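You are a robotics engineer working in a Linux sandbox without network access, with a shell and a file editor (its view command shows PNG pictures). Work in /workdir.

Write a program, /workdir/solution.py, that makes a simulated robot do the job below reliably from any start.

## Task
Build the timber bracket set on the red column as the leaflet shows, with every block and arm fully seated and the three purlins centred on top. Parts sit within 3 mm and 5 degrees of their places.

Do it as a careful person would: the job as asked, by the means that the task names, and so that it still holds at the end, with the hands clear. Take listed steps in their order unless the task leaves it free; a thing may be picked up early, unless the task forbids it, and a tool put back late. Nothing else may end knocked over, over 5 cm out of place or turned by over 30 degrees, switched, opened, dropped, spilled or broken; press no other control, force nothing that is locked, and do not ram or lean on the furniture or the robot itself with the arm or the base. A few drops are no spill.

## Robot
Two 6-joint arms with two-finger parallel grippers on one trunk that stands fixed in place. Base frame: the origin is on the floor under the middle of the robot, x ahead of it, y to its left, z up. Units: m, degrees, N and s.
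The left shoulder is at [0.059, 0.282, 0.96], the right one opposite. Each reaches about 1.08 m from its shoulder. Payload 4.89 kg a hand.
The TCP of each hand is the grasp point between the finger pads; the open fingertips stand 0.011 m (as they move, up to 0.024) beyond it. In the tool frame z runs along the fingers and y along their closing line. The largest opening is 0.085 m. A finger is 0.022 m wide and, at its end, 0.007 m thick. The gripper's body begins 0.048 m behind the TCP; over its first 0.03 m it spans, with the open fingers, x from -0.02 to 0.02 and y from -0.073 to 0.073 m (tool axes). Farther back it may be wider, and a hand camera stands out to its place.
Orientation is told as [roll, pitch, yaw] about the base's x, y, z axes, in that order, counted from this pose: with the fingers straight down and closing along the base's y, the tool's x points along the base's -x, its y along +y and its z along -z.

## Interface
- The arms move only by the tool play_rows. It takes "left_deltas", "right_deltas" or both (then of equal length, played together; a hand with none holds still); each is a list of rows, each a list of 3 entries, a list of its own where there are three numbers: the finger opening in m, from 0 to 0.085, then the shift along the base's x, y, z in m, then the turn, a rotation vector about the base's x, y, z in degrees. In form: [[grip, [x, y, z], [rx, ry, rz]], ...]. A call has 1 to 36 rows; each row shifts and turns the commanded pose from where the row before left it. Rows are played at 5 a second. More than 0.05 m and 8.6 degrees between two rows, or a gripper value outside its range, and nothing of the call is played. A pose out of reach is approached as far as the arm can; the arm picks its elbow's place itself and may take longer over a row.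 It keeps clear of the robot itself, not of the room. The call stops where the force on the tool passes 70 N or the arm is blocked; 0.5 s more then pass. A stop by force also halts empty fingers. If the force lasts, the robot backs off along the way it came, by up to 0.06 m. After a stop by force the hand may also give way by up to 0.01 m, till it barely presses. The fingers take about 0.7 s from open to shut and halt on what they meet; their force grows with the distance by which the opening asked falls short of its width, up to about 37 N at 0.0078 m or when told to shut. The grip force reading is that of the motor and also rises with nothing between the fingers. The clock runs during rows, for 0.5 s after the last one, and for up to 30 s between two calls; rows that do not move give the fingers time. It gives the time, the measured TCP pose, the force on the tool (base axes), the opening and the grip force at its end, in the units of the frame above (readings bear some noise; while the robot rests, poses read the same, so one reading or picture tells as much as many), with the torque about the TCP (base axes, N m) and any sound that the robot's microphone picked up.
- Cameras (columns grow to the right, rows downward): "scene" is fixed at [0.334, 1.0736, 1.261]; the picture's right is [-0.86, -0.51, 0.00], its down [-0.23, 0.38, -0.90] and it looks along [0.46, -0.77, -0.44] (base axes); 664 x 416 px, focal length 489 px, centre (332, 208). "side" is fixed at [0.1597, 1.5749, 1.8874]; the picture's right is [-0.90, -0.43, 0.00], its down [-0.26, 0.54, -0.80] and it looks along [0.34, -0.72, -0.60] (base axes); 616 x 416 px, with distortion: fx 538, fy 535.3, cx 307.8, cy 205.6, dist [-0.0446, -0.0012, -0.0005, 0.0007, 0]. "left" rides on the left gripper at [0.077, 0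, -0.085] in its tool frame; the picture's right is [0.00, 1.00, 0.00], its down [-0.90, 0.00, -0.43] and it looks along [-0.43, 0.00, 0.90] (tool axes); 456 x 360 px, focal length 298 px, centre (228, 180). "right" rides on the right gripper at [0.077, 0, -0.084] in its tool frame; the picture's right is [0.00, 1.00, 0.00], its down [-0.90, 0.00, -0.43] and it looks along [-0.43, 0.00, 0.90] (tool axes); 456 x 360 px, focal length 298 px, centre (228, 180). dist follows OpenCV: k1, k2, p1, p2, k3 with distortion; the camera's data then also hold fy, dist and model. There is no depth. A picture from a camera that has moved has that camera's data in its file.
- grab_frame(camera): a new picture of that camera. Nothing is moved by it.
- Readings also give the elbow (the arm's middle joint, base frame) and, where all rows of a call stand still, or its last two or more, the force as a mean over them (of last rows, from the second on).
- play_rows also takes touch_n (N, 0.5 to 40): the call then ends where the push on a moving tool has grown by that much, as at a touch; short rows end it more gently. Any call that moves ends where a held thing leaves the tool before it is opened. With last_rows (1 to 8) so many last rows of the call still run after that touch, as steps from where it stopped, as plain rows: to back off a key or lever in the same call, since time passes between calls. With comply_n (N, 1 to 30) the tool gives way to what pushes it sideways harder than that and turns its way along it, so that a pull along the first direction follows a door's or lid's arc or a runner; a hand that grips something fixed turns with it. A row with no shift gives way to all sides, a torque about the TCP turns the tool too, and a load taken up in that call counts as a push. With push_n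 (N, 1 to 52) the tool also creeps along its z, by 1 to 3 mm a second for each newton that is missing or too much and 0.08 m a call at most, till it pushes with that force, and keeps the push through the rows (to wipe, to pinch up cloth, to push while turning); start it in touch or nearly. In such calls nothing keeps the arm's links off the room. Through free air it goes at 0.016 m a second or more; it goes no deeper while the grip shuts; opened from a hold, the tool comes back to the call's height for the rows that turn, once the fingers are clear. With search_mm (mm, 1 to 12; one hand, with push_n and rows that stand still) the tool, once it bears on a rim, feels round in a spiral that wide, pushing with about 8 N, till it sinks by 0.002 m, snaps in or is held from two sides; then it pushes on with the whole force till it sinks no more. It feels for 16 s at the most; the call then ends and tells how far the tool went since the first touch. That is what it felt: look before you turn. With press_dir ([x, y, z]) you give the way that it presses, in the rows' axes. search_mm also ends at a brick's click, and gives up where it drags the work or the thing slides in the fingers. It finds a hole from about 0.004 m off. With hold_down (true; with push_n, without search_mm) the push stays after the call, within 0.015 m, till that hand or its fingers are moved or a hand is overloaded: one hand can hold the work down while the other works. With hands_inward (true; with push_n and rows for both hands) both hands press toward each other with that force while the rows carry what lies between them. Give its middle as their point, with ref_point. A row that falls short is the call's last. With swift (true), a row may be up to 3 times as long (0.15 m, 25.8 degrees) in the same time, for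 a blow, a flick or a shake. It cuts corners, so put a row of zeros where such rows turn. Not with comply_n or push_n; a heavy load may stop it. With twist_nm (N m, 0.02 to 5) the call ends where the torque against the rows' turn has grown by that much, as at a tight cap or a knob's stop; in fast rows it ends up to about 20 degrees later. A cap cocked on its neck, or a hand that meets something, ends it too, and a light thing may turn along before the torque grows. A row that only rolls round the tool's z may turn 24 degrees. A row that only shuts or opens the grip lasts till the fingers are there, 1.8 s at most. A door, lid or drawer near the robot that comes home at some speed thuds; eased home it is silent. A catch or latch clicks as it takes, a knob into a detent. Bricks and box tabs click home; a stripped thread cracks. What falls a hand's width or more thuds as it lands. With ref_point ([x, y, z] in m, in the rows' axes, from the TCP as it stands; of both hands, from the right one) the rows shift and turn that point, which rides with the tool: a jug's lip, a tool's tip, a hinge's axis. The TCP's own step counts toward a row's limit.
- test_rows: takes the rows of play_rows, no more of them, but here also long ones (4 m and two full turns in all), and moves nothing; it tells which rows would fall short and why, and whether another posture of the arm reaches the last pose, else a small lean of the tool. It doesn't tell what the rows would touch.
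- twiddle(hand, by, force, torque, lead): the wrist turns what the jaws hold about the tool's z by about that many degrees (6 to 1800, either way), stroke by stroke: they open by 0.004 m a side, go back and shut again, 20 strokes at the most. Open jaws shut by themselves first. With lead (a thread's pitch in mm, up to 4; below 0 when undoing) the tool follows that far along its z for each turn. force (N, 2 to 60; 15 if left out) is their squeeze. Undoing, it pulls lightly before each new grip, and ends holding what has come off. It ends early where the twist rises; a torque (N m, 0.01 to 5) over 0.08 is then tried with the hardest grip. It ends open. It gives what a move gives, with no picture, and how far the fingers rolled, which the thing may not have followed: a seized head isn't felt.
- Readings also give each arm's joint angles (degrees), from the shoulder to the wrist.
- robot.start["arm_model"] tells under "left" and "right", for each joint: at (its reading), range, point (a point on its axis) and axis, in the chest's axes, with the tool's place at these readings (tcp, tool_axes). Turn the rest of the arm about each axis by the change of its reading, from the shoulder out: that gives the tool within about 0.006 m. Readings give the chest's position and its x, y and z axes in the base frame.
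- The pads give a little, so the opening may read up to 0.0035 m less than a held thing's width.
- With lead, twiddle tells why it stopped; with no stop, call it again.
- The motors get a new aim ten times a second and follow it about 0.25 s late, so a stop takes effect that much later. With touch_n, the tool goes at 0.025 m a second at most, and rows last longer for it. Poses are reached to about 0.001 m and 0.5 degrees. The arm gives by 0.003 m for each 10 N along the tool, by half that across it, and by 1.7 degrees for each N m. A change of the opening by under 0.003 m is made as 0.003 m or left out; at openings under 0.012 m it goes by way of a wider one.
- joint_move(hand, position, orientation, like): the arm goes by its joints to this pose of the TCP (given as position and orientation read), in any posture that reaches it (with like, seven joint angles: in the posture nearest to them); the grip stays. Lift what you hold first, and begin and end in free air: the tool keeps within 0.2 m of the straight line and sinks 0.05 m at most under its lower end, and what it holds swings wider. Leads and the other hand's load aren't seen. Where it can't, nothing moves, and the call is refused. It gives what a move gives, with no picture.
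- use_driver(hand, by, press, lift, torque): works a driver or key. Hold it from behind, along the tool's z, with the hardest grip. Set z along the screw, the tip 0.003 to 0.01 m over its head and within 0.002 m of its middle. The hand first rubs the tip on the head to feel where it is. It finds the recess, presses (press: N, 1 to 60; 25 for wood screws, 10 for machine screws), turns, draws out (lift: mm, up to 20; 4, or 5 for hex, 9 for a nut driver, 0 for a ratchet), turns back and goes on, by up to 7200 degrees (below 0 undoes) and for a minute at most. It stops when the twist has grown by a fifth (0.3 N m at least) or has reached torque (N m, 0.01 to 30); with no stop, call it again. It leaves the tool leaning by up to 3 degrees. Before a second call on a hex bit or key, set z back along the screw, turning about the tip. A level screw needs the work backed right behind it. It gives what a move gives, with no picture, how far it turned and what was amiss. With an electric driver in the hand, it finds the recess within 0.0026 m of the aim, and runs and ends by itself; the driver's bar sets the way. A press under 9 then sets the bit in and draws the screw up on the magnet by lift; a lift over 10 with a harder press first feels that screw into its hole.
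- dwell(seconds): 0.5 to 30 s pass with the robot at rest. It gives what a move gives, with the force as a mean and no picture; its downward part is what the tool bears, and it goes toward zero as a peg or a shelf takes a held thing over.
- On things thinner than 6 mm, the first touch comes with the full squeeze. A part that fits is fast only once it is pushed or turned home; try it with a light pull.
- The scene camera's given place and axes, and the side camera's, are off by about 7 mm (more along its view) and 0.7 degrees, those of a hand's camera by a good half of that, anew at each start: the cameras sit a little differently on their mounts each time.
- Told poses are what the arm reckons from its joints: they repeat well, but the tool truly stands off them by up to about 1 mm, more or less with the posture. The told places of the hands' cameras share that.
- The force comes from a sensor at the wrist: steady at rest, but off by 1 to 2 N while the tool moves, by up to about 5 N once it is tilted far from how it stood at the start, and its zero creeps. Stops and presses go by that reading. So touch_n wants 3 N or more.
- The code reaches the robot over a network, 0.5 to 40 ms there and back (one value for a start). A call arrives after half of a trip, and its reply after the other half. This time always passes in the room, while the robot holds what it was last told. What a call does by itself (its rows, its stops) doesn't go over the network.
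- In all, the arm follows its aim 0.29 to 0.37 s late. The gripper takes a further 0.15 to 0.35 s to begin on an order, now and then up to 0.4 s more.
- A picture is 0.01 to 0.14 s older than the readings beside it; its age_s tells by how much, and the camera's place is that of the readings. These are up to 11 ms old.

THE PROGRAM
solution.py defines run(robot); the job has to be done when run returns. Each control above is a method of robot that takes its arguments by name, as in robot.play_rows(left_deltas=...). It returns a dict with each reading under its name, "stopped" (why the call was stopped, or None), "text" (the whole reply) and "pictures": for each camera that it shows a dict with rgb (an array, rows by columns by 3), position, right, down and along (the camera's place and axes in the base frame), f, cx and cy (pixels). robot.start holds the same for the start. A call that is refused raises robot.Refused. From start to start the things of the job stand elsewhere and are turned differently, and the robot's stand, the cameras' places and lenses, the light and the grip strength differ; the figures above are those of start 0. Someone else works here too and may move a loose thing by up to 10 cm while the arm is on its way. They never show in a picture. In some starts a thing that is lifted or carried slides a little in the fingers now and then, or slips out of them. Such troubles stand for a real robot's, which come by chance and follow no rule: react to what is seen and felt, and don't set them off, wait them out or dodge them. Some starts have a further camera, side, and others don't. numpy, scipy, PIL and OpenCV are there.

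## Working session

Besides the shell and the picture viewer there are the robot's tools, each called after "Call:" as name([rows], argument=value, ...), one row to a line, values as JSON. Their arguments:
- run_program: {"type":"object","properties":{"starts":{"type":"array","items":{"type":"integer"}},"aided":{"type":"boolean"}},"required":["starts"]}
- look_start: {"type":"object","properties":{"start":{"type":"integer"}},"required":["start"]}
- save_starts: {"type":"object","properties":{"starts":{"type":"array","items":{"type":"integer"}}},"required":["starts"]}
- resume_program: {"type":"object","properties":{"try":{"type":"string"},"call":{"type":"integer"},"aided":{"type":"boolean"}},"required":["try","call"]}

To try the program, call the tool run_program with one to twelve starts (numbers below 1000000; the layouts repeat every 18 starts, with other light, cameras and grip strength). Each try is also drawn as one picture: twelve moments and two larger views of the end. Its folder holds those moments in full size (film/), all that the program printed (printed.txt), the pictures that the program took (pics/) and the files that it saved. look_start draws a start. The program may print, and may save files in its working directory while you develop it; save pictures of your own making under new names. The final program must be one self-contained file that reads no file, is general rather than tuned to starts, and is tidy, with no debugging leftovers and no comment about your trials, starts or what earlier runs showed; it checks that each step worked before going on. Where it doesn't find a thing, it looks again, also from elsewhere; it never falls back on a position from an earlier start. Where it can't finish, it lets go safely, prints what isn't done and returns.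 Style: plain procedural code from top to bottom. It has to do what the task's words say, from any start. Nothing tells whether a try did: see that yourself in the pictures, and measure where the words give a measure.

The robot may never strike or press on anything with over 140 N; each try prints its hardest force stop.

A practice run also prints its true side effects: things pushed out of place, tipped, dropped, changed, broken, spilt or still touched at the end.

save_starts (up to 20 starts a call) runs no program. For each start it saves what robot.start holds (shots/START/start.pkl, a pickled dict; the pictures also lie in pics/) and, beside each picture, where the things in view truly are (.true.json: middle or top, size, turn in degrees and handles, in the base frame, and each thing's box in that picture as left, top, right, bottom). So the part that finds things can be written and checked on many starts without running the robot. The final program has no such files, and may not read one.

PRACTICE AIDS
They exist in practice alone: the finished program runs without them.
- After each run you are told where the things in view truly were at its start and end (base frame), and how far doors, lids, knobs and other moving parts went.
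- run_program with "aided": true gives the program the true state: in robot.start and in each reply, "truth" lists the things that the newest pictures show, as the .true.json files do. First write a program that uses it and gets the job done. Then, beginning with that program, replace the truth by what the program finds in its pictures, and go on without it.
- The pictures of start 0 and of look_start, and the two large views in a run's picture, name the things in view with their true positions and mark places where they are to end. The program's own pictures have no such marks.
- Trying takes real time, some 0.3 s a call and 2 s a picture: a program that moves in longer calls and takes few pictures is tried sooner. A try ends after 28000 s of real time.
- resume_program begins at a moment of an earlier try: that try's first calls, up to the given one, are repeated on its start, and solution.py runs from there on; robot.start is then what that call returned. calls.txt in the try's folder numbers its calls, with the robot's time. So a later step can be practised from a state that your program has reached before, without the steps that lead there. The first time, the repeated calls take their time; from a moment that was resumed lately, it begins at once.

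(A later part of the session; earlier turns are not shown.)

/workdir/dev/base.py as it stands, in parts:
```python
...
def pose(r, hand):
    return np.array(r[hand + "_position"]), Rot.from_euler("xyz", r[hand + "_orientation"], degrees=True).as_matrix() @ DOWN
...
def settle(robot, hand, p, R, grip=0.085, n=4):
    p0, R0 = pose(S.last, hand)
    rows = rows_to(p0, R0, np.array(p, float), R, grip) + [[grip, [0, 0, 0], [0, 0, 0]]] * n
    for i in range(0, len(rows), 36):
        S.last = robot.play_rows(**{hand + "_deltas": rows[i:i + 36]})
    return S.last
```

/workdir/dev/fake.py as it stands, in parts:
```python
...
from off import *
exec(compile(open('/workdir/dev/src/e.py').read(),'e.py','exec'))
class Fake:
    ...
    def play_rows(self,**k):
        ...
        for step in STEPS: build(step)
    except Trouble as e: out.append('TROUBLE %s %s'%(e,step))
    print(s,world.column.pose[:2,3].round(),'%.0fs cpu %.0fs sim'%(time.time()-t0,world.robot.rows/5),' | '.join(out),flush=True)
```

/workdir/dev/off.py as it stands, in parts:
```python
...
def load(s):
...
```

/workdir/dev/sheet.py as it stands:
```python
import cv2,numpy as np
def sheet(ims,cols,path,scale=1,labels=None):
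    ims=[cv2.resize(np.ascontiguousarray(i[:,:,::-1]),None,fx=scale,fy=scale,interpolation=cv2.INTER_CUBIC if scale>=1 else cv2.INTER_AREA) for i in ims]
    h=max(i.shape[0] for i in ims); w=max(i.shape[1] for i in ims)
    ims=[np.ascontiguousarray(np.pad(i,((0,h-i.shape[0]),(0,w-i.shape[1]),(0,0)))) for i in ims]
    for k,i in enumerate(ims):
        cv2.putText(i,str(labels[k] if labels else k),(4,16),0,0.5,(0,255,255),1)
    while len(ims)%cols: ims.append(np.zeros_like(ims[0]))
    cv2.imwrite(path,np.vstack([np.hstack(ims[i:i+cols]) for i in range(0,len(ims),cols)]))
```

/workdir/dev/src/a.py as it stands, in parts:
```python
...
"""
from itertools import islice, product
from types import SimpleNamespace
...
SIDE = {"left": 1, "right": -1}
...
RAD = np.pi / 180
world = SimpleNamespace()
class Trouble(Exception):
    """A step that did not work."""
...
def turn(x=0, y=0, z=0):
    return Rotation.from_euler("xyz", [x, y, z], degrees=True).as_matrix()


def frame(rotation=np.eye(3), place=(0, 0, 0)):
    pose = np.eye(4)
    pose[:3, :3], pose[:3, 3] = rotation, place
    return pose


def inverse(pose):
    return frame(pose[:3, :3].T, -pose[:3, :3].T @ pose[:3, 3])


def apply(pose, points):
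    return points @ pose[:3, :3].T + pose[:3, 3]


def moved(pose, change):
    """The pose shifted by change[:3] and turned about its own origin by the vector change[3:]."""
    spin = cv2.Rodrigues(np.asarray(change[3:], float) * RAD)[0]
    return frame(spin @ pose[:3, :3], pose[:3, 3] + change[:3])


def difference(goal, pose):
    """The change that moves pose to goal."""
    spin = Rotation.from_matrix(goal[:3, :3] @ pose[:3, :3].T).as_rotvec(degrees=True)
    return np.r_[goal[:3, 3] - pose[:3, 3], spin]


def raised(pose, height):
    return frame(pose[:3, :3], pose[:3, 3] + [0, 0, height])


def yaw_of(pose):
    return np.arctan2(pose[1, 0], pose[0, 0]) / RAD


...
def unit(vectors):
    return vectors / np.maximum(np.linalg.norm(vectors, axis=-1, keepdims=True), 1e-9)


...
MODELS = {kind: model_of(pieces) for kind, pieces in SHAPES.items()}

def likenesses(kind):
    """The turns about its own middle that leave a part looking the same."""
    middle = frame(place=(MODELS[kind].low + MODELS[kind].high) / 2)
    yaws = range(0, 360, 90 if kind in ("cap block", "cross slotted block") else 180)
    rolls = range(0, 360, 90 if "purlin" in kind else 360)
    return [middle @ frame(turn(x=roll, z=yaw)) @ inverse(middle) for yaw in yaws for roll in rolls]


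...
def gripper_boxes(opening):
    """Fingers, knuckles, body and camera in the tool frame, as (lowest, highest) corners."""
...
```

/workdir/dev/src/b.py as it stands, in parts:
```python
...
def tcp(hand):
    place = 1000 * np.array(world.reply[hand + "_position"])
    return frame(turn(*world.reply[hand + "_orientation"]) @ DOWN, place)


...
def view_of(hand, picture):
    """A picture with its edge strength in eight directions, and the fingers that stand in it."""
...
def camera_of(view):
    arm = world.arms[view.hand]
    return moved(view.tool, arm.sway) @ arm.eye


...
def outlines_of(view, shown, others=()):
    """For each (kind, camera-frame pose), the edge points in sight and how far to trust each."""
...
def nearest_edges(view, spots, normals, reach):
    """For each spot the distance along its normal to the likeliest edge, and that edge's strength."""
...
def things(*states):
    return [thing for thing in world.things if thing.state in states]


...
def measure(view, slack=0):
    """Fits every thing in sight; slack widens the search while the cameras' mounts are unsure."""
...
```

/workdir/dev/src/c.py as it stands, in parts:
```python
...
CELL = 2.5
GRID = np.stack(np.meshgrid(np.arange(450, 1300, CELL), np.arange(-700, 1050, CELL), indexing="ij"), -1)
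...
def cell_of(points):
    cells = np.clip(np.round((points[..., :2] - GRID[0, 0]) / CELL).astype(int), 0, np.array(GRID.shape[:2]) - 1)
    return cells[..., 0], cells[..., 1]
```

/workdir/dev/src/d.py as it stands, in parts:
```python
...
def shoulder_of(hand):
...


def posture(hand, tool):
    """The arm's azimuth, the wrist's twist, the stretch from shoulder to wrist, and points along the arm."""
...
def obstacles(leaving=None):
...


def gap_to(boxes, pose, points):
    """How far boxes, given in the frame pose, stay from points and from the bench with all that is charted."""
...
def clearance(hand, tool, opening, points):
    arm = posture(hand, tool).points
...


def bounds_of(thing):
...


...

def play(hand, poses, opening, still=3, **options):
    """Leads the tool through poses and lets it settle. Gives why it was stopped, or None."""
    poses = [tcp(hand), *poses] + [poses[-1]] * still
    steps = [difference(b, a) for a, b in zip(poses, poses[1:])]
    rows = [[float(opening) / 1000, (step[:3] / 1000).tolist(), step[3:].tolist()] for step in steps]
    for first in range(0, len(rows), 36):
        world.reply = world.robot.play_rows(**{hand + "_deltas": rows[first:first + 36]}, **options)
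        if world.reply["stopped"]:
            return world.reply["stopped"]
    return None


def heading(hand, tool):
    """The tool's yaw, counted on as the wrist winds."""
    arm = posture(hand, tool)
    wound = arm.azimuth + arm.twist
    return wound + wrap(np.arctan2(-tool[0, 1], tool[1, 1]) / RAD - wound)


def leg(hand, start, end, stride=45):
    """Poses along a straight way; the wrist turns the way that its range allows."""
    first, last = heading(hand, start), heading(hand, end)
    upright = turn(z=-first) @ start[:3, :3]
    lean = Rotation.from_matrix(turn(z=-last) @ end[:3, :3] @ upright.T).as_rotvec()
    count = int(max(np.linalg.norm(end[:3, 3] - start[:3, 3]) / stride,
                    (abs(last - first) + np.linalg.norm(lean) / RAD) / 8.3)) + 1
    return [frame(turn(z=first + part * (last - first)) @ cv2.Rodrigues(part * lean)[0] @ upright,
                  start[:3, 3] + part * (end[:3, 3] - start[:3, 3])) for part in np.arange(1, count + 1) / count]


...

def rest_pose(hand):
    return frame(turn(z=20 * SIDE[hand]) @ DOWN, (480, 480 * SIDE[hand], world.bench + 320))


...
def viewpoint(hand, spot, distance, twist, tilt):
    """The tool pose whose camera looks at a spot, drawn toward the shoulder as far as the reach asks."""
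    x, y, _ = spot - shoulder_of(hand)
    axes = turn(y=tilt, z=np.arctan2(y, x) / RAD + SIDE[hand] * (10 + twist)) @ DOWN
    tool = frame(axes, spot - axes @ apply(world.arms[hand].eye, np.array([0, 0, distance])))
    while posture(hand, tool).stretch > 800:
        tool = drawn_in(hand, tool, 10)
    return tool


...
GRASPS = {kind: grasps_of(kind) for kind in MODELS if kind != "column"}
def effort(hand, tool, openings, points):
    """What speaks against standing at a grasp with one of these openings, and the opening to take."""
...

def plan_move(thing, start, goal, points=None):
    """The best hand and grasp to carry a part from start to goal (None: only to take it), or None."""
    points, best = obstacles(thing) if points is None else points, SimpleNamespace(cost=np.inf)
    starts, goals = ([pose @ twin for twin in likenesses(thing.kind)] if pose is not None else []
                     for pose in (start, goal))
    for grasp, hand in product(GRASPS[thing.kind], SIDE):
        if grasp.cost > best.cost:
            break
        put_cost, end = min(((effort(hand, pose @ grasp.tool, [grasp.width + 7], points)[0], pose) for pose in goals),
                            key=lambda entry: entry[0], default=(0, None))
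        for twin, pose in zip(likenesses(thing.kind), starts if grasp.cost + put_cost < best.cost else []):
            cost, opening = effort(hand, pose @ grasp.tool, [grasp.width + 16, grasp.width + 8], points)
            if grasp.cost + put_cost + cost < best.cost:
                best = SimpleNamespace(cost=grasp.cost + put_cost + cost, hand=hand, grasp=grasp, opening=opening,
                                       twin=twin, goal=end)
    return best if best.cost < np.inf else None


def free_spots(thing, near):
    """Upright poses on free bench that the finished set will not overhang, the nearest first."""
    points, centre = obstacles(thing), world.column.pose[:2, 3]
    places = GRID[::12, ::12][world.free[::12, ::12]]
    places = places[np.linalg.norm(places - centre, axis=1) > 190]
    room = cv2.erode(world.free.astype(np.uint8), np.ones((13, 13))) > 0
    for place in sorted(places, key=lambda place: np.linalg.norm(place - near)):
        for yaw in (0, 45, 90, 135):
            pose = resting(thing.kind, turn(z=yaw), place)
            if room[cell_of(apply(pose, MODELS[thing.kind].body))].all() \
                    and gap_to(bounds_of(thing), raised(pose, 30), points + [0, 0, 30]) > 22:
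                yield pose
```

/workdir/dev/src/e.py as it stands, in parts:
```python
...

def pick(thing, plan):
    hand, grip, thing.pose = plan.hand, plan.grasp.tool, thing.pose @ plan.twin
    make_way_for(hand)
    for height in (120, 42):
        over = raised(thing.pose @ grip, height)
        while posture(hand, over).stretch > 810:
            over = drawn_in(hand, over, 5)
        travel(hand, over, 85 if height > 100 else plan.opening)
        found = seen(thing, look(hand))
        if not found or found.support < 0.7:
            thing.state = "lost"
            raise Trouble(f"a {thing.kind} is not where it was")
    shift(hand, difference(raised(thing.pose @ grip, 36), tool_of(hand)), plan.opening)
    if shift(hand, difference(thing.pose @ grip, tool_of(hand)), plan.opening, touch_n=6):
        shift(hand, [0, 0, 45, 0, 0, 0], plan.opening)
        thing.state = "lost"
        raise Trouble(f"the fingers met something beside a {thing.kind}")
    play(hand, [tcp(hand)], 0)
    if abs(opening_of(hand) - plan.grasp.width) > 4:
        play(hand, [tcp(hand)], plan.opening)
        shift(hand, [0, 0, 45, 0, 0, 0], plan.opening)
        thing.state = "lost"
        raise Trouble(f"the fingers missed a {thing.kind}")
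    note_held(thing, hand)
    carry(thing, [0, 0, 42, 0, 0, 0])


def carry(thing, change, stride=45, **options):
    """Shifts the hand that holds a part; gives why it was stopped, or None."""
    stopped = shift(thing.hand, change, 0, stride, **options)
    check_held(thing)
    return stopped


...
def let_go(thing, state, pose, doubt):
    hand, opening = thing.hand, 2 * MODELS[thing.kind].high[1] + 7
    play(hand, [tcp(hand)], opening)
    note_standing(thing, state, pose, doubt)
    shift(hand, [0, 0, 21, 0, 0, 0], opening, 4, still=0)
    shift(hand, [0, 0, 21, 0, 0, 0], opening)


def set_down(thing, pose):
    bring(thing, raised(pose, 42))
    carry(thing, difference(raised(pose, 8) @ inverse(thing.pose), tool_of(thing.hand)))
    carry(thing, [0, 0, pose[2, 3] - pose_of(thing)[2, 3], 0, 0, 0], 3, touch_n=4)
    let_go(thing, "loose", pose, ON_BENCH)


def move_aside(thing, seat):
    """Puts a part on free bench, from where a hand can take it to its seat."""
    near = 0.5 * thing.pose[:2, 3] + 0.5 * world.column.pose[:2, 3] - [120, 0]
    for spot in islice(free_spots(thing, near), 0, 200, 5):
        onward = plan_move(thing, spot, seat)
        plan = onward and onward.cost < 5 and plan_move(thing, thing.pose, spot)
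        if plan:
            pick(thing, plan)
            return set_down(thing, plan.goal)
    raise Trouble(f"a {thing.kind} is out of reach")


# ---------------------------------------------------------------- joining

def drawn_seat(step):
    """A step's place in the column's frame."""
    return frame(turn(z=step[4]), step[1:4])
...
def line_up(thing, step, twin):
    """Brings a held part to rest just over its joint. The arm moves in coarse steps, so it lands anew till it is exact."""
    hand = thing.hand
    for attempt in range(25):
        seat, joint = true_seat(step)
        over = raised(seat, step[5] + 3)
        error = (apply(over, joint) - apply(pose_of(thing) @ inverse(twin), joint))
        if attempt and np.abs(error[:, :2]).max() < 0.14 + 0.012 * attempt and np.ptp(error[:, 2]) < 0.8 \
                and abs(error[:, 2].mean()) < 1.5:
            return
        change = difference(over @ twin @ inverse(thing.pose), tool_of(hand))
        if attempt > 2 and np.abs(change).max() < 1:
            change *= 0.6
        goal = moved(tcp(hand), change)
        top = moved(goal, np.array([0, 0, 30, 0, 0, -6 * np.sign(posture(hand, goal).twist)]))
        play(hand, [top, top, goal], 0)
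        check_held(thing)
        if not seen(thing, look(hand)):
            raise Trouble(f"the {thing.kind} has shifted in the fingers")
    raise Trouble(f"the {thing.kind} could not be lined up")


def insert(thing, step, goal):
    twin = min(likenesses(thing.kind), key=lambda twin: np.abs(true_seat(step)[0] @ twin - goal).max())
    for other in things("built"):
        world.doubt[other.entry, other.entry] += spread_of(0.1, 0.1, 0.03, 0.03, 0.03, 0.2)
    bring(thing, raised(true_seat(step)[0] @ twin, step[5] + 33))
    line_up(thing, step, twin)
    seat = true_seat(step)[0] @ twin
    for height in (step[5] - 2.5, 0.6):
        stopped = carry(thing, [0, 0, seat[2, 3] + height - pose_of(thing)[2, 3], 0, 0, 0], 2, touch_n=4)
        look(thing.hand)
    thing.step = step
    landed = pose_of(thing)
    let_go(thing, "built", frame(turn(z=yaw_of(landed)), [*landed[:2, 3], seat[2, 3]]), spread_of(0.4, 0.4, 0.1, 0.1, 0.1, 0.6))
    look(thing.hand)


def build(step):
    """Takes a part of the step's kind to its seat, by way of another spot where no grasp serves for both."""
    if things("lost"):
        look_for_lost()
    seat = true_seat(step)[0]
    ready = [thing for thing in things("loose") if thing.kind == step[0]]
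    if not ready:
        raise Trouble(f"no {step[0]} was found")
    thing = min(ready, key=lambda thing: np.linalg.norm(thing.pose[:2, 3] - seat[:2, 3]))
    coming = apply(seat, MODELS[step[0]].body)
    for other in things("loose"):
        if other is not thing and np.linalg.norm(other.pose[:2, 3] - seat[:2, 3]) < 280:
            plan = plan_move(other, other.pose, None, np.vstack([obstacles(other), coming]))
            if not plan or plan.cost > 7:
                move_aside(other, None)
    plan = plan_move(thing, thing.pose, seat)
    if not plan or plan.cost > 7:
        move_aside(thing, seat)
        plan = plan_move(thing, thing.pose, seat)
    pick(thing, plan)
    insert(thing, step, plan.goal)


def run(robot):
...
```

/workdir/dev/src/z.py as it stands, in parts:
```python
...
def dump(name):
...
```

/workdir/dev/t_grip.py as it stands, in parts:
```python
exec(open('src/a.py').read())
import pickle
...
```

```bash
cd /workdir; df -h . | tail -1; du -sh runs/014_start3; ls runs/014_start9/pics | tail -5; cat runs/014_start9/pics/$(ls runs/014_start9/pics | grep json | tail -1); sed -n 1,60p dev/t3.py
```

```text
/dev/vda        252G  2.2G   79G   3% /
72M	runs/014_start3
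061_left.png
063_left.json
063_left.png
071_left.json
071_left.png
{"position": [0.7695, 0.0155, 0.9772], "right": [-1.0, -0.0005, 0.0042], "down": [-0.0, 0.9916, 0.1294], "along": [-0.0042, 0.1294, -0.9916], "f": 297.8, "cx": 228.0, "cy": 180.0, "age_s": 0.019}from off import *
def truth(s):
    return json.load(open(f'/workdir/shots/{s}/pics/000_scene.true.json'))['things']
def analyse(s):
    t0=time.time(); allv=load(s); vs=[v for v in allv if v.tag=='survey']
    balance_colours(vs); find_column(vs); b0=world.bench; t1=time.time()
    adjust(vs); b1=world.bench
    find_parts(vs,[np.eye(3)]); t2=time.time()
    miss=missing_kinds(); sups=[]
    adjust([v for v in allv if v.tag!='survey']+vs)
    su=[]
    for v in allv:
        fs=measure(v); sups+=[f.support for f in fs]; su+=[f.surprise for f in fs]; learn(fs)
    chart_bench(vs)
    err=[]
    for t in truth(s):
        c=np.array(t['centre'][:2])*1000; m=min(world.things,key=lambda x:np.linalg.norm(x.pose[:2,3]-c))
        ok=m.kind.split()[0] in t['name'].split() or m.kind in t['name']
        err.append([*(m.pose[:2,3]-c),wrap(yaw_of(m.pose)-t['yaw'],90 if m.kind[0]=='c' and 'block' in m.kind else 180)])
        if not ok or np.abs(err[-1]).max()>2.5: print('  BAD',t['name'],m.kind,np.array(err[-1]))
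    print(s,'bench %.1f %.2f'%(b0,world.bench),'col',world.column.pose[:2,3],'%.2f'%yaw_of(world.column.pose),'miss',miss,np.percentile(sups,[2,10,50]),np.percentile(su,[50,90,100]),'err',np.mean(err,0),np.std(err,0),'t %.1f %.1f %.1f'%(t1-t0,t2-t1,time.time()-t2),flush=True)
    pickle.dump({k:v for k,v in vars(world).items() if k!='robot'},open(f'w{s}.pkl','wb'))
    return allv
if __name__=='__main__':
    for s in eval(sys.argv[1]): analyse(s)
```

```bash
cd /workdir; for s in 3 12; do grep " held  sup" runs/014_start$s/dev.txt | awk '{for(i=1;i<=NF;i++) if($i=="sup"){k=$3" "$4; n[k]++; s[k]+=$(i+1); if(!(k in m)||$(i+1)<m[k])m[k]=$(i+1)}} END{for(k in n) print k, n[k], s[k]/n[k], m[k]}'; echo; grep " built sup" runs/014_start$s/dev.txt | awk '{for(i=1;i<=NF;i++) if($i=="sup"){k=$3" "$4; n[k]++; s[k]+=$(i+1); if(!(k in m)||$(i+1)<m[k])m[k]=$(i+1)}} END{for(k in n) print k, n[k], s[k]/n[k], m[k]}'; echo; done
```

```text
cap block 4 0.94 0.94
beam held 16 0.979375 0.95
bearing b 16 0.93 0.88
cross slo 13 0.91 0.88
short arm 24 0.908333 0.72
long arm 13 0.976154 0.95
crossing held 9 0.904444 0.89

cap block 106 0.944906 0.73
bearing b 77 0.953247 0.78
cross slo 76 0.938026 0.80
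short arm 129 0.95938 0.84
long arm 18 0.981667 0.95
crossing built 62 0.964677 0.89
beam built 1 0.98 0.98

cap block 6 0.848333 0.83
bearing b 18 0.894444 0.85
cross slo 17 0.87 0.85
short arm 14 0.921429 0.87
crossing held 7 0.932857 0.91

cap block 67 0.956418 0.62
bearing b 37 0.934054 0.81
cross slo 18 0.91 0.80
short arm 56 0.976429 0.93
crossing built 48 0.959792 0.89
```

```bash
cd /workdir/dev; cat > t9.py <<'E'
from off import *
from PIL import Image
vars(world).update(pickle.load(open('/workdir/runs/014_start9/wend.pkl','rb')))
ls=sorted(glob.glob('/workdir/runs/014_start9/pics/*left.png')); print(ls[-3:])
p=json.load(open(ls[-1][:-3]+'json')); p['rgb']=np.array(Image.open(ls[-1]).convert('RGB'))
v=view_of('left',p); print(v.strong)
fs=measure(v)
for f in fs: print(f.thing.kind,f.thing.state,round(f.support,2),round(f.size))
f=[f for f in fs if f.thing.state=='held'][0]
cam=camera_of(v); o=outlines_of(v,[(f.thing.kind,inverse(cam)@f.pose)])[0]
off,st=nearest_edges(v,o.spots,o.normals,2)
im=cv2.resize(np.clip(v.image*1.8,0,255).astype(np.uint8),None,fx=2,fy=2,interpolation=cv2.INTER_CUBIC)
for s,a,b in zip(o.spots,off,st): cv2.circle(im,tuple(np.round(s*2+.5).astype(int).tolist()),2,(255,0,0) if abs(a)>1 else (0,int(255*b),int(255*(1-b))),-1)
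Image.fromarray(im).save('a.png')
E
export OMP_NUM_THREADS=1 OPENBLAS_NUM_THREADS=1; python3 t9.py
```

```text
['/workdir/runs/014_start9/pics/061_left.png', '/workdir/runs/014_start9/pics/063_left.png', '/workdir/runs/014_start9/pics/071_left.png']
7.348998
column fixed 0.99 223
cap block held 0.52 361
crossing arm loose 0.98 306
short arm loose 1.0 85
bearing block loose 0.98 148
bearing block loose 0.95 119
```

View /workdir/dev/a.png

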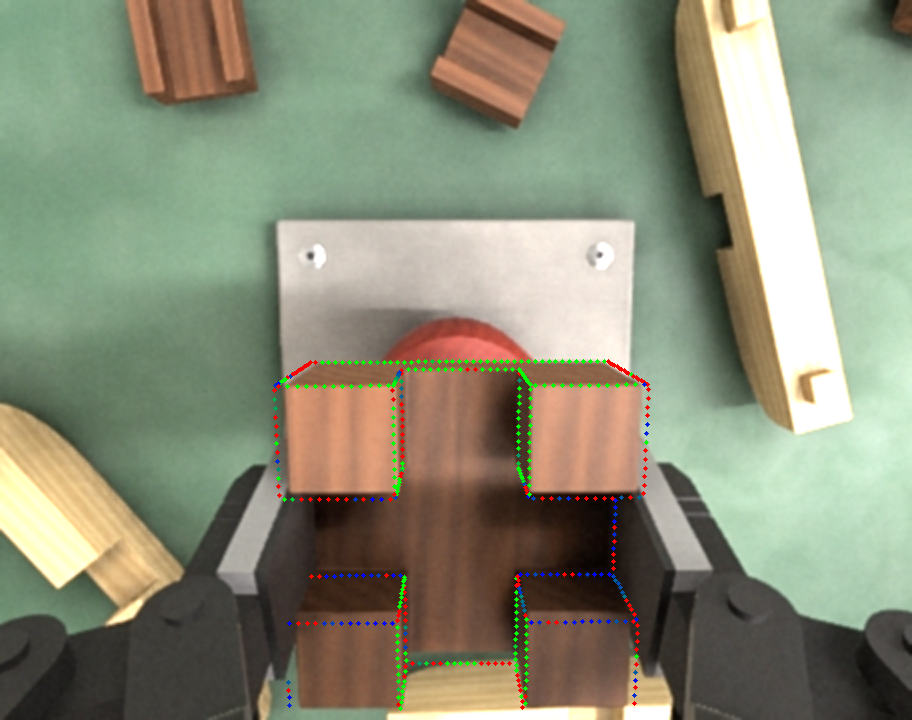

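```bash
cd /workdir/dev; cp -r src src_v1; python3 - <<'E'
import re
s=open('src/d.py').read()
old=s[s.index('def play('):s.index('def heading(')]
new='''def play(hand, poses, opening, stride=48, still=3, **options):
    """Leads the tool through poses and lets it settle. Gives why it was stopped, or None."""
    poses, rows = [tcp(hand), *poses] + poses[-1:] * still, []
    for step in map(difference, poses[1:], poses):
        count = int(max(np.linalg.norm(step[:3]) / stride, np.linalg.norm(step[3:]) / 8.4)) + 1
        rows += count * [[float(opening) / 1000, (step[:3] / count / 1000).tolist(), (step[3:] / count).tolist()]]
    for first in range(0, len(rows), 36):
        world.reply = world.robot.play_rows(**{hand + "_deltas": rows[first:first + 36]}, **options)
        if world.reply["stopped"]:
            return world.reply["stopped"]
    return None


def shift(hand, change, opening, **options):
    return play(hand, [moved(tcp(hand), np.array(change, float))], opening, **options)


'''
s=s.replace(old,new)
old=s[s.index('def leg('):s.index('def rest_pose(')]
new='''def leg(hand, start, end):
    """Poses along a straight way, half a row apart; the wrist turns the way that its range allows."""
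    first, last = heading(hand, start), heading(hand, end)
    upright = turn(z=-first) @ start[:3, :3]
    lean = Rotation.from_matrix(turn(z=-last) @ end[:3, :3] @ upright.T).as_rotvec()
    count = 2 + 2 * int(max(np.linalg.norm(end[:3, 3] - start[:3, 3]) / 45,
                            np.hypot(last - first, 1.4 * np.linalg.norm(lean) / RAD) / 8))
    return [frame(turn(z=first + part * (last - first)) @ cv2.Rodrigues(part * lean)[0] @ upright,
                  start[:3, 3] + part * (end[:3, 3] - start[:3, 3])) for part in np.arange(1, count + 1) / count]


def drawn_in(hand, tool, distance):
    return frame(tool[:3, :3], tool[:3, 3] + distance * unit((shoulder_of(hand) - tool[:3, 3]) * [1, 1, 0]))


def within_reach(hand, tool, stretch=810):
    """The pose, drawn toward the shoulder as far as the arm's length asks."""
    while (excess := posture(hand, tool).stretch - stretch) > 0.5:
        tool = drawn_in(hand, tool, excess)
    return tool


def route(hand, goal, opening):
    """The lowest and shortest way to a pose that is within reach and clear of everything."""
    start, points, load = tcp(hand), obstacles(), world.arms[hand].held

    def gap(tool):
        room = clearance(hand, tool, opening, points)
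        return min(room, gap_to(bounds_of(load), tool @ load.pose, points)) if load else room

    def is_free(tool):
        aside = [room + 0.3 * np.linalg.norm(np.delete(difference(tool, end), 2)) for end, room in ends]
        return gap(tool) >= min(18 if load else 14, *aside)

    ends = [(end, min(gap(end), 14) - 1.5) for end in (start, goal)]
    ways = product((0, 30, 60, 110, 170, 240), (0, 30, 60, 110, 170, 240), (0, 70, 160), (0, 70, 160))
    for rise, fall, back, ahead in sorted(ways, key=lambda way: np.dot(way, (1.1, 1, 1.5, 1.5))):
        high = [within_reach(hand, tool, 812) for tool in (raised(start, rise), raised(goal, fall))]
        corners = [start, high[0], drawn_in(hand, high[0], back), drawn_in(hand, high[1], ahead), high[1], goal]
        if all(map(is_free, corners)):
            legs = [[within_reach(hand, tool, 812) for tool in leg(hand, a, b)]
                    for a, b in zip(corners, corners[1:]) if not np.allclose(a, b)]
            if all(is_free(tool) for poses in legs for tool in poses):
                return [tool for poses in legs for tool in poses[1::2] + poses[-1:]] or [goal]
    raise Trouble("there is no free way")


def travel(hand, goal, opening):
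    stopped = play(hand, route(hand, goal, opening), opening)
    if stopped:
        raise Trouble(f"the {hand} arm was stopped: {stopped}")


'''
s=s.replace(old,new)
s=s.replace('''    tool = frame(axes, spot - axes @ apply(world.arms[hand].eye, np.array([0, 0, distance])))
    while posture(hand, tool).stretch > 800:
        tool = drawn_in(hand, tool, 10)
    return tool
''','''    return within_reach(hand, frame(axes, spot - axes @ apply(world.arms[hand].eye, np.array([0, 0, distance]))), 800)
''')
old=s[s.index('def plan_move('):s.index('def free_spots(')]
new='''def plan_move(thing, start, goal, points=None, limit=20):
    """The best hand and grasp to carry a part from start to goal, or None. Either may be left open."""
    points, best = obstacles(thing) if points is None else points, None

    def easiest(pose, margins):
        ways = [(*effort(hand, pose @ twin @ grasp.tool, grasp.width + np.array(margins), points), twin)
                for twin in likenesses(thing.kind) if pose is not None]
        return min(ways, key=lambda way: way[0], default=(0, None, None))

    for grasp, hand in product(GRASPS[thing.kind], SIDE):
        if grasp.cost >= limit:
            break
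        put_cost, _, put_twin = easiest(goal, [7])
        if grasp.cost + put_cost < limit:
            cost, opening, twin = easiest(start, [16, 8])
            if grasp.cost + put_cost + cost < limit:
                limit = grasp.cost + put_cost + cost
                best = SimpleNamespace(cost=limit, hand=hand, grasp=grasp, opening=opening, twin=twin,
                                       goal=None if goal is None else goal @ put_twin)
    return best


'''
s=s.replace(old,new)
open('src/d.py','w').write(s)

s=open('src/a.py').read()
s=s.replace('from itertools import','from functools import cache\nfrom itertools import').replace('def likenesses(','@cache\ndef likenesses(')
open('src/a.py','w').write(s)

s=open('src/e.py').read()
s=s.replace('''        over = raised(thing.pose @ grip, height)
        while posture(hand, over).stretch > 810:
            over = drawn_in(hand, over, 5)
        travel(hand, over, 85''','''        travel(hand, within_reach(hand, raised(thing.pose @ grip, height)), 85''')
s=s.replace('def carry(thing, change, stride=45, **options):','def carry(thing, change, **options):').replace('change, 0, stride, **options','change, 0, **options')
s=s.replace('opening, 4, still=0','opening, stride=4, still=0').replace('0, 0, 0], 3, touch_n','0, 0, 0], stride=3, touch_n').replace('0, 0, 0], 2, touch_n','0, 0, 0], stride=2, touch_n')
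s=s.replace('top = moved(goal, np.array([0, 0, 30, 0, 0, -6 * np.sign(posture(hand, goal).twist)]))','top = within_reach(hand, moved(goal, np.array([0, 0, 30, 0, 0, -6 * np.sign(posture(hand, goal).twist)])))')
old=s[s.index('def move_aside('):s.index('# ---------------------------------------------------------------- joining')]
new='''def move_aside(thing, seat):
    """Puts a part on free bench, from where a hand takes it with ease to its seat. Tells whether it could."""
    if not plan_move(thing, thing.pose, None):
        return False
    near = 0.5 * thing.pose[:2, 3] + 0.5 * world.column.pose[:2, 3] - [120, 0]
    ease = plan_move(thing, None, seat).cost + 1.5
    for spot in islice(free_spots(thing, near), 0, 200, 5):
        plan = plan_move(thing, spot, seat, limit=ease) and plan_move(thing, thing.pose, spot)
        if plan:
            pick(thing, plan)
            set_down(thing, plan.goal)
            return True
    return False


'''
s=s.replace(old,new)
old=s[s.index('    thing = min(ready'):s.index('    pick(thing, plan)\n    insert')]
new='''    coming = apply(seat, MODELS[step[0]].body)
    for other in things("loose"):
        if other.kind != step[0] and np.linalg.norm(other.pose[:2, 3] - seat[:2, 3]) < 280:
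            if not plan_move(other, other.pose, None, np.vstack([obstacles(other), coming]), 7):
                move_aside(other, None)
    ready.sort(key=lambda thing: np.linalg.norm(thing.pose[:2, 3] - seat[:2, 3]))
    for thing in ready:
        ease = plan_move(thing, None, seat).cost + 4
        if plan_move(thing, thing.pose, seat, limit=ease) or move_aside(thing, seat):
            break
    plan = plan_move(thing, thing.pose, seat)
    if not plan:
        raise Trouble(f"a {thing.kind} is out of reach")
'''
s=s.replace(old,new)
open('src/e.py','w').write(s)
E
export OMP_NUM_THREADS=1 OPENBLAS_NUM_THREADS=1
(timeout 560 python3 fake.py "range(0,16,2)" > o1.txt 2>&1 &  timeout 560 python3 fake.py "range(1,16,2)" > o2.txt 2>&1; wait); cat o1.txt o2.txt
```

```text
0 [820. 160.] 20s cpu 733s sim ASIDE L-12,0,10 c2.6 | L18,-4,11 c0.1 | L18,44,15 c3.0 | R18,44,15 c3.0 | L18,-4,11 c0.1 | L18,-4,11 c0.1 | L18,4,7 c1.7 | R18,4,7 c1.7 | ASIDE R30,24,17 c6.1 | L18,14,15 c1.7 | R18,14,15 c1.7 | L18,0,7 c0.7 | L12,-33,14 c3.4 | L18,-4,11 c0.1 | L18,-4,11 c0.1 | L24,-4,8 c0.8 | R30,4,9 c2.5 | ASIDE R18,-4,11 c0.1 | L18,-4,11 c0.1 | R18,0,7 c0.5 | L18,0,7 c0.7 | L18,0,7 c0.4 | L18,0,7 c0.4
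2 [770.  60.] 19s cpu 653s sim L18,-4,11 c0.1 | L6,24,19 c3.7 | R18,44,15 c3.0 | L12,-4,10 c1.5 | L18,-4,11 c0.1 | R18,4,7 c3.8 | R18,4,7 c1.7 | L30,24,17 c3.0 | R18,14,15 c1.7 | L18,0,7 c0.7 | L18,-33,15 c3.3 | R30,-4,9 c3.3 | R18,-4,11 c0.1 | R18,-4,7 c0.5 | R18,-4,11 c0.1 | L24,-4,8 c0.7 | R18,-4,11 c0.1 | L18,0,7 c0.4 | L18,0,7 c0.4 | L18,0,7 c0.4
4 [820. 109.] 32s cpu 704s sim L18,-4,11 c1.5 | R18,44,15 c3.0 | R18,33,21 c3.3 | L18,-4,11 c0.1 | L18,-4,11 c0.1 | ASIDE L30,14,17 c6.1 | L18,4,7 c1.7 | R18,4,7 c1.7 | L18,14,15 c1.7 | L18,14,15 c1.7 | L18,0,7 c0.7 | L12,-33,14 c3.6 | ASIDE R24,-4,12 c2.8 | L18,-4,11 c0.1 | R18,-4,11 c0.1 | R30,-4,9 c4.0 | L18,4,11 c0.7 | ASIDE R18,-4,11 c0.1 | L18,-4,11 c0.1 | R18,-4,11 c0.2 | L24,0,8 c1.9 | L18,0,7 c0.4 | L-12,0,6 c3.4 | TROUBLE there is no free way ('long purlin', 0, 0, 172, 90, 9)
6 [770.  60.] 12s cpu 136s sim L18,-4,11 c0.1 | L18,44,15 c3.0 | R18,44,15 c3.0 | R30,0,9 c1.3 | TROUBLE there is no free way ('bearing block', 0, 62, 114, 90, 7)
8 [770.  10.] 19s cpu 571s sim L18,-4,11 c0.1 | L18,44,15 c3.0 | L18,33,21 c3.3 | L24,-4,8 c0.6 | R18,-4,11 c0.1 | R18,4,7 c1.7 | R18,4,7 c1.7 | L18,14,15 c1.7 | R18,14,15 c1.7 | L18,0,7 c0.7 | L18,-33,15 c2.9 | L18,-4,11 c0.1 | R18,-4,11 c0.1 | R18,-4,11 c0.1 | R18,-4,11 c0.1 | R24,-4,8 c0.5 | R18,-4,11 c0.1 | L18,0,7 c0.4 | TROUBLE a short purlin is out of reach ('short purlin', -62, 0, 172, 90, 9)
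10 [770.  61.] 24s cpu 674s sim L18,-4,11 c0.1 | L18,44,15 c3.0 | R30,33,17 c5.2 | L18,-4,11 c0.1 | R18,4,7 c0.4 | R18,4,7 c1.7 | R18,4,7 c1.7 | L30,24,17 c3.9 | L18,14,15 c1.7 | L18,0,7 c0.7 | L18,-33,15 c3.3 | ASIDE R6,0,9 c2.2 | L18,-4,11 c0.5n | L18,-4,11 c0.1 | R30,0,9 c3.1 | L18,-4,11 c0.1 | R30,-4,9 c2.4 | R18,-4,11 c0.1 | L18,0,7 c0.4 | L18,0,7 c0.4 | L24,0,8 c1.0
12 [770.  60.] 43s cpu 556s sim L18,-4,11 c0.1 | R18,44,15 c3.0 | R18,44,15 c3.0 | L18,4,7 c0.4 | R18,-4,11 c0.1 | R18,4,7 c1.7 | R18,4,7 c1.7 | R24,14,16 c2.7 | L18,14,15 c1.7 | L18,0,7 c0.7 | L18,-33,15 c3.3 | R30,-4,9 c2.9 | R18,-4,11 c0.1 | R24,-4,8 c0.7 | R18,-4,11 c0.1 | R30,-4,9 c1.1 | R18,-4,11 c0.1 | ASIDE L12,33,10 c5.5 | TROUBLE there is no free way ('short purlin', 62, 0, 172, 90, 9)
14 [820.  10.] 15s cpu 273s sim L18,-4,11 c0.1 | L18,44,15 c3.0 | L0,24,18 c4.9 | L18,-4,11 c0.1 | R18,0,11 c0.4 | R18,4,7 c1.7 | R18,4,7 c1.7 | R30,33,13 c3.9 | TROUBLE a short arm is out of reach ('short arm', -62, 0, 128, 90, 9)
1 [820.  10.] 35s cpu 606s sim L18,-4,11 c0.1 | R18,44,15 c3.0 | L18,44,15 c3.0 | R24,-4,8 c0.5 | R24,-4,8 c3.4 | R30,4,9 c5.5 | R30,4,9 c5.4 | L30,14,17 c3.1 | R0,24,18 c3.0 | L18,0,7 c1.5n | L18,24,11 c3.0 | L30,-4,9 c1.1 | L18,-4,11 c0.1 | R30,-4,9 c2.2 | R18,-4,11 c0.1 | R30,-4,9 c2.4 | R18,-4,11 c0.1 | L30,0,9 c3.2 | L18,0,7 c0.4 | R24,14,8 c1.9 | TROUBLE there is no free way ('long purlin', 0, 0, 172, 90, 9)
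3 [770. 160.] 13s cpu 281s sim L18,-4,11 c0.1 | L18,44,15 c3.0 | R18,44,15 c3.0 | L18,-4,11 c0.1 | L18,-4,11 c0.1 | L18,4,7 c1.8 | L18,4,7 c1.7 | L18,14,15 c1.7 | L18,-33,21 c4.5 | TROUBLE there is no free way ('short arm', -62, 0, 128, 90, 9)
5 [820. 110.] 30s cpu 324s sim L18,-4,11 c0.1 | L18,44,15 c3.0 | L18,44,15 c4.4 | L18,4,7 c0.4 | R18,-4,11 c0.1 | R30,4,9 c5.2 | R18,4,7 c1.7 | L30,24,17 c5.3 | R30,24,17 c3.9 | ASIDE L24,60,16 c4.5 | TROUBLE there is no free way ('long arm', 0, 0, 128, 90, 9)
7 [770. 110.] 19s cpu 568s sim L18,-4,11 c0.1 | R18,44,15 c3.0 | L6,33,19 c3.8 | L18,-4,11 c0.1 | L18,-4,11 c0.1 | L18,4,7 c1.7 | R18,4,7 c1.7 | L12,24,14 c2.1 | L18,24,15 c1.9 | L18,0,7 c0.7 | L18,-33,15 c2.9 | ASIDE R18,-4,11 c0.7 | L18,-4,11 c0.1 | L18,-4,11 c0.1 | R24,-4,8 c1.0 | R18,-4,11 c0.1 | R30,-4,9 c3.3 | TROUBLE a bearing block is out of reach ('bearing block', 0, -120, 158, 90, 7)
9 [770.  60.] 17s cpu 630s sim L18,-4,11 c0.1 | R18,44,15 c3.0 | R18,44,15 c3.0 | R24,4,12 c1.3 | R18,-4,11 c0.1 | R18,4,7 c1.7 | R18,4,7 c1.7 | L18,14,15 c1.7 | L18,14,15 c1.7 | L18,0,7 c0.7 | L18,24,11 c3.3 | L18,-4,11 c0.1 | L18,-4,11 c0.1 | R18,4,7 c2.1 | R18,-4,11 c0.1 | R30,-4,9 c1.1 | R24,-4,8 c0.5 | L18,0,7 c0.4 | L18,0,7 c0.4 | L18,0,7 c0.4
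11 [770.   9.] 17s cpu 379s sim L18,-4,11 c0.1 | L18,44,15 c3.0 | L18,44,15 c3.0 | R18,0,11 c0.3 | R18,-4,11 c0.2 | R18,4,7 c1.7 | R18,4,7 c1.7 | R18,14,15 c1.7 | R30,24,17 c2.8 | L18,0,7 c0.7 | L18,-33,15 c2.9 | L18,4,7 c2.2 | TROUBLE there is no free way ('bearing block', 62, 62, 158, 90, 7)
13 [820. 109.] 32s cpu 624s sim ASIDE L36,4,14 c7.1 | L18,-4,11 c0.1 | R18,44,15 c3.0 | R18,44,15 c3.0 | L12,-4,10 c0.6 | L24,4,8 c2.5 | L18,4,7 c1.7 | ASIDE R-30,-4,9 c10.9 | L18,4,7 c1.7 | L18,14,15 c1.7 | L18,14,15 c1.7 | ASIDE L6,60,9 c5.5 | L18,0,7 c0.7 | L12,-33,14 c3.6 | ASIDE R18,-4,11 c0.1 | L18,-4,11 c0.1 | L18,-4,11 c0.1 | R30,-4,9 c4.0 | R24,-4,8 c0.7 | L-24,4,8 c3.5 | TROUBLE a bearing block is out of reach ('bearing block', 0, -120, 158, 90, 7)
15 [770. -40.] 19s cpu 524s sim L18,-4,11 c0.1 | R18,44,15 c3.0 | L18,44,15 c3.0 | R18,-4,11 c0.1 | R18,-4,11 c0.1 | R18,4,7 c1.7 | R18,4,7 c2.7 | R18,14,15 c1.7 | R18,14,15 c1.7 | L18,0,7 c0.7 | L18,-33,15 c2.9 | R24,-4,8 c0.5 | R18,0,7 c0.2 | R18,-4,11 c0.1 | R18,-4,11 c0.1 | R18,-4,11 c0.1 | TROUBLE a bearing block is out of reach ('bearing block', 0, -120, 158, 90, 7)
```

```bash
cd /workdir/dev; python3 - <<'E'
s=open('fake.py').read()
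s=s.replace("    except Trouble as e: out.append('TROUBLE %s %s'%(e,step))","    except Trouble as e:\n        out.append('TROUBLE %s %s'%(e,step)); pickle.dump(({k:v for k,v in vars(world).items() if k!='robot'},last[0],step),open(f'/tmp/f{s}.pkl','wb'))")
s=s.replace("if __name__","last=[0]; _route=route\ndef route(*a):\n    last[0]=a; return _route(*a)\nif __name__")
open('fake.py','w').write(s)
E
export OMP_NUM_THREADS=1 OPENBLAS_NUM_THREADS=1
(timeout 560 python3 fake.py "[4,6,8,12,14,15]" > o1.txt 2>&1 &  timeout 560 python3 fake.py "[1,3,5,7,11,13]" > o2.txt 2>&1; wait)
cat > t10.py <<'E'
from off import *
def parts(hand,tool,opening,points,load):
    arm=posture(hand,tool)
    return np.array([gap_to(gripper_boxes(opening),tool,points),cdist(arm.points,points[::5]).min()-60,(arm.points[:,2]-world.bench-world.rise[cell_of(arm.points)]).min()-85,gap_to(bounds_of(load),tool@load.pose,points) if load else 99,arm.stretch,arm.twist]).round()
for s in (4,6,12,1,3,5,11):
    w,(hand,goal,op),step=pickle.load(open(f'/tmp/f{s}.pkl','rb')); vars(world).update(w)
    print(s,hand,tcp(hand)[:3,3],goal[:3,3],op)
    pts=obstacles(); load=world.arms[hand].held
    for T in (tcp(hand),goal):
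        for h in (0,30,110): print('   ',h,parts(hand,raised(T,h),op,pts,load),parts(hand,within_reach(hand,raised(T,h)),op,pts,load))
E
python3 t10.py
```

```text
Traceback (most recent call last):
  File "/workdir/dev/t10.py", line 6, in <module>
    w,(hand,goal,op),step=pickle.load(open(f'/tmp/f{s}.pkl','rb')); vars(world).update(w)
      ^^^^^^^^^^^^^^
TypeError: cannot unpack non-iterable int object
```

```bash
cd /workdir/dev; sed -i 's/^if __name__==/import off; off.route=route\nif __name__==/' fake.py
export OMP_NUM_THREADS=1 OPENBLAS_NUM_THREADS=1
(timeout 560 python3 fake.py "[4,6,12]" > o1.txt 2>&1 &  timeout 560 python3 fake.py "[1,3,5,11]" > o2.txt 2>&1; wait); python3 t10.py
```

```text
4 left [878.12 257.76 888.82] [878.12 257.76 810.82] 36.0
    0 [   2.   84.  232.   99.  791. -159.] [   2.   84.  232.   99.  791. -159.]
    30 [   7.  111.  262.   99.  799. -159.] [   7.  111.  262.   99.  799. -159.]
    110 [  30.  186.  289.   99.  824. -159.] [  30.  185.  339.   99.  810. -160.]
    0 [   6.   25.  154.   99.  777. -159.] [   6.   25.  154.   99.  777. -159.]
    30 [   0.   45.  184.   99.  782. -159.] [   0.   45.  184.   99.  782. -159.]
    110 [   8.  113.  264.   99.  799. -159.] [   8.  113.  264.   99.  799. -159.]
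6 right [739.07 -40.94 888.78] [739.07 -40.94 810.78] 50.0
    0 [ 15. 151. 213.  99. 666. -82.] [ 15. 151. 213.  99. 666. -82.]
    30 [ 30. 177. 243.  99. 673. -82.] [ 30. 177. 243.  99. 673. -82.]
    110 [ 30. 249. 323.  99. 698. -82.] [ 30. 249. 323.  99. 698. -82.]
    0 [  9.  91. 135.  99. 653. -82.] [  9.  91. 135.  99. 653. -82.]
    30 [  1. 113. 165.  99. 657. -82.] [  1. 113. 165.  99. 657. -82.]
    110 [ 30. 179. 245.  99. 674. -82.] [ 30. 179. 245.  99. 674. -82.]
12 left [ 480.    480.   1059.54] [868.6  169.05 892.6 ] 85
    0 [ 30. 441. 407.  99. 457.  -6.] [ 30. 441. 407.  99. 457.  -6.]
    30 [ 30. 462. 437.  99. 480.  -6.] [ 30. 462. 437.  99. 480.  -6.]
    110 [ 30. 518. 517.  99. 544.  -6.] [ 30. 518. 517.  99. 544.  -6.]
    0 [  9.  95. 236.  99. 810.   7.] [  9.  95. 236.  99. 810.   7.]
    30 [  6. 123. 250.  99. 818.   7.] [ -1. 121. 266.  99. 810.   7.]
    110 [ 30. 199. 291.  99. 843.   7.] [ 30. 195. 341.  99. 810.   7.]
1 right [ 480.   -480.   1059.19] [779.29 192.68 888.93] 85
    0 [ 30. 504. 407.  99. 456.   6.] [ 30. 504. 407.  99. 456.   6.]
    30 [ 30. 521. 437.  99. 479.   6.] [ 30. 521. 437.  99. 479.   6.]
    110 [ 30. 570. 517.  99. 544.   6.] [ 30. 570. 517.  99. 544.   6.]
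    0 [ 12.  89. 222.  99. 776. 148.] [ 12.  89. 222.  99. 776. 148.]
    30 [  7. 113. 252.  99. 781. 148.] [  7. 113. 252.  99. 781. 148.]
    110 [ 30. 184. 332.  99. 799. 148.] [ 30. 184. 332.  99. 799. 148.]
3 left [938.06  76.71 825.56] [707.9  133.88 953.29] 0
    0 [  22.   42.  164.   30.  777. -156.] [  22.   42.  164.   30.  777. -156.]
    30 [  30.   68.  194.   24.  780. -156.] [  30.   68.  194.   24.  780. -156.]
    110 [  30.  143.  274.   12.  794. -156.] [  30.  143.  274.   12.  794. -156.]
    0 [ 30. 181. 292.  30. 610.  97.] [ 30. 181. 292.  30. 610.  97.]
    30 [ 30. 211. 322.  30. 621.  97.] [ 30. 211. 322.  30. 621.  97.]
    110 [ 30. 286. 402.  30. 657.  97.] [ 30. 286. 402.  30. 657.  97.]
5 left [820.1  234.27 818.93] [660.    59.47 819.08] 0
    0 [  7.  58. 152.  23. 587. 146.] [  7.  58. 152.  23. 587. 146.]
    30 [  7.  80. 182.  17. 590. 146.] [  7.  80. 182.  17. 590. 146.]
    110 [ 30. 148. 262.  -6. 606. 146.] [ 30. 148. 262.  -6. 606. 146.]
    0 [ 17.  59. 152.  28. 546. 103.] [ 17.  59. 152.  28. 546. 103.]
    30 [ 17.  81. 182.  30. 551. 103.] [ 17.  81. 182.  30. 551. 103.]
    110 [ 30. 149. 262.  30. 571. 103.] [ 30. 149. 262.  30. 571. 103.]
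11 left [ 783.57 -192.2   809.92] [831.81  82.09 965.86] 0
    0 [   5.   52.  149.   24.  793. -140.] [   5.   52.  149.   24.  793. -140.]
    30 [   5.   74.  179.   30.  795. -140.] [   5.   74.  179.   30.  795. -140.]
    110 [  30.  142.  259.   30.  808. -140.] [  30.  142.  259.   30.  808. -140.]
    0 [ 30. 172. 305.  30. 742. 100.] [ 30. 172. 305.  30. 742. 100.]
    30 [ 30. 201. 335.  30. 752. 100.] [ 30. 201. 335.  30. 752. 100.]
    110 [ 30. 280. 415.  30. 783. 100.] [ 30. 280. 415.  30. 783. 100.]
```

```bash
cd /workdir/dev; cat > t11.py <<'E'
from off import *
ims=[]
for s in eval(sys.argv[1]):
    w,_,step=pickle.load(open(f'/tmp/f{s}.pkl','rb')); vars(world).update(w)
    im=np.dstack([np.clip(world.rise,0,255),world.free*70,world.rise*0]).astype(np.uint8)
    im=cv2.resize(im,None,fx=2,fy=2,interpolation=cv2.INTER_NEAREST)
    for t in world.things:
        c=apply(t.pose,MODELS[t.kind].corners)[:,:2]
        h=cv2.convexHull(np.round(((c-GRID[0,0])[:,::-1]/CELL+.25)*2).astype(np.int32))
        cv2.polylines(im,[h],True,(255,255,0) if t.state=='loose' else (0,200,255),1)
    ims.append(im[80:560,140:1140])
    for t in things('loose'):
        if t.kind==step[0]:
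            print(s,t.kind,t.pose[:3,3],yaw_of(t.pose),plan_move(t,t.pose,None) and plan_move(t,t.pose,None).cost)
sheet(ims,2,'a.png',.8,eval(sys.argv[1]))
E
export OMP_NUM_THREADS=1 OPENBLAS_NUM_THREADS=1; python3 t11.py "[7,8,13,14,15]"
```

```text
7 bearing block [ 968.5  -219.73  739.44] 104.5485769232669 None
8 short purlin [1021.02  476.38  739.83] 108.61719546780215 None
13 bearing block [1008.23 -262.79  739.88] 119.22358814463924 None
14 short arm [1020.73 -279.68  739.68] 80.22782320887757 None
15 bearing block [ 994.39 -183.88  738.89] 114.14679556095184 None
```

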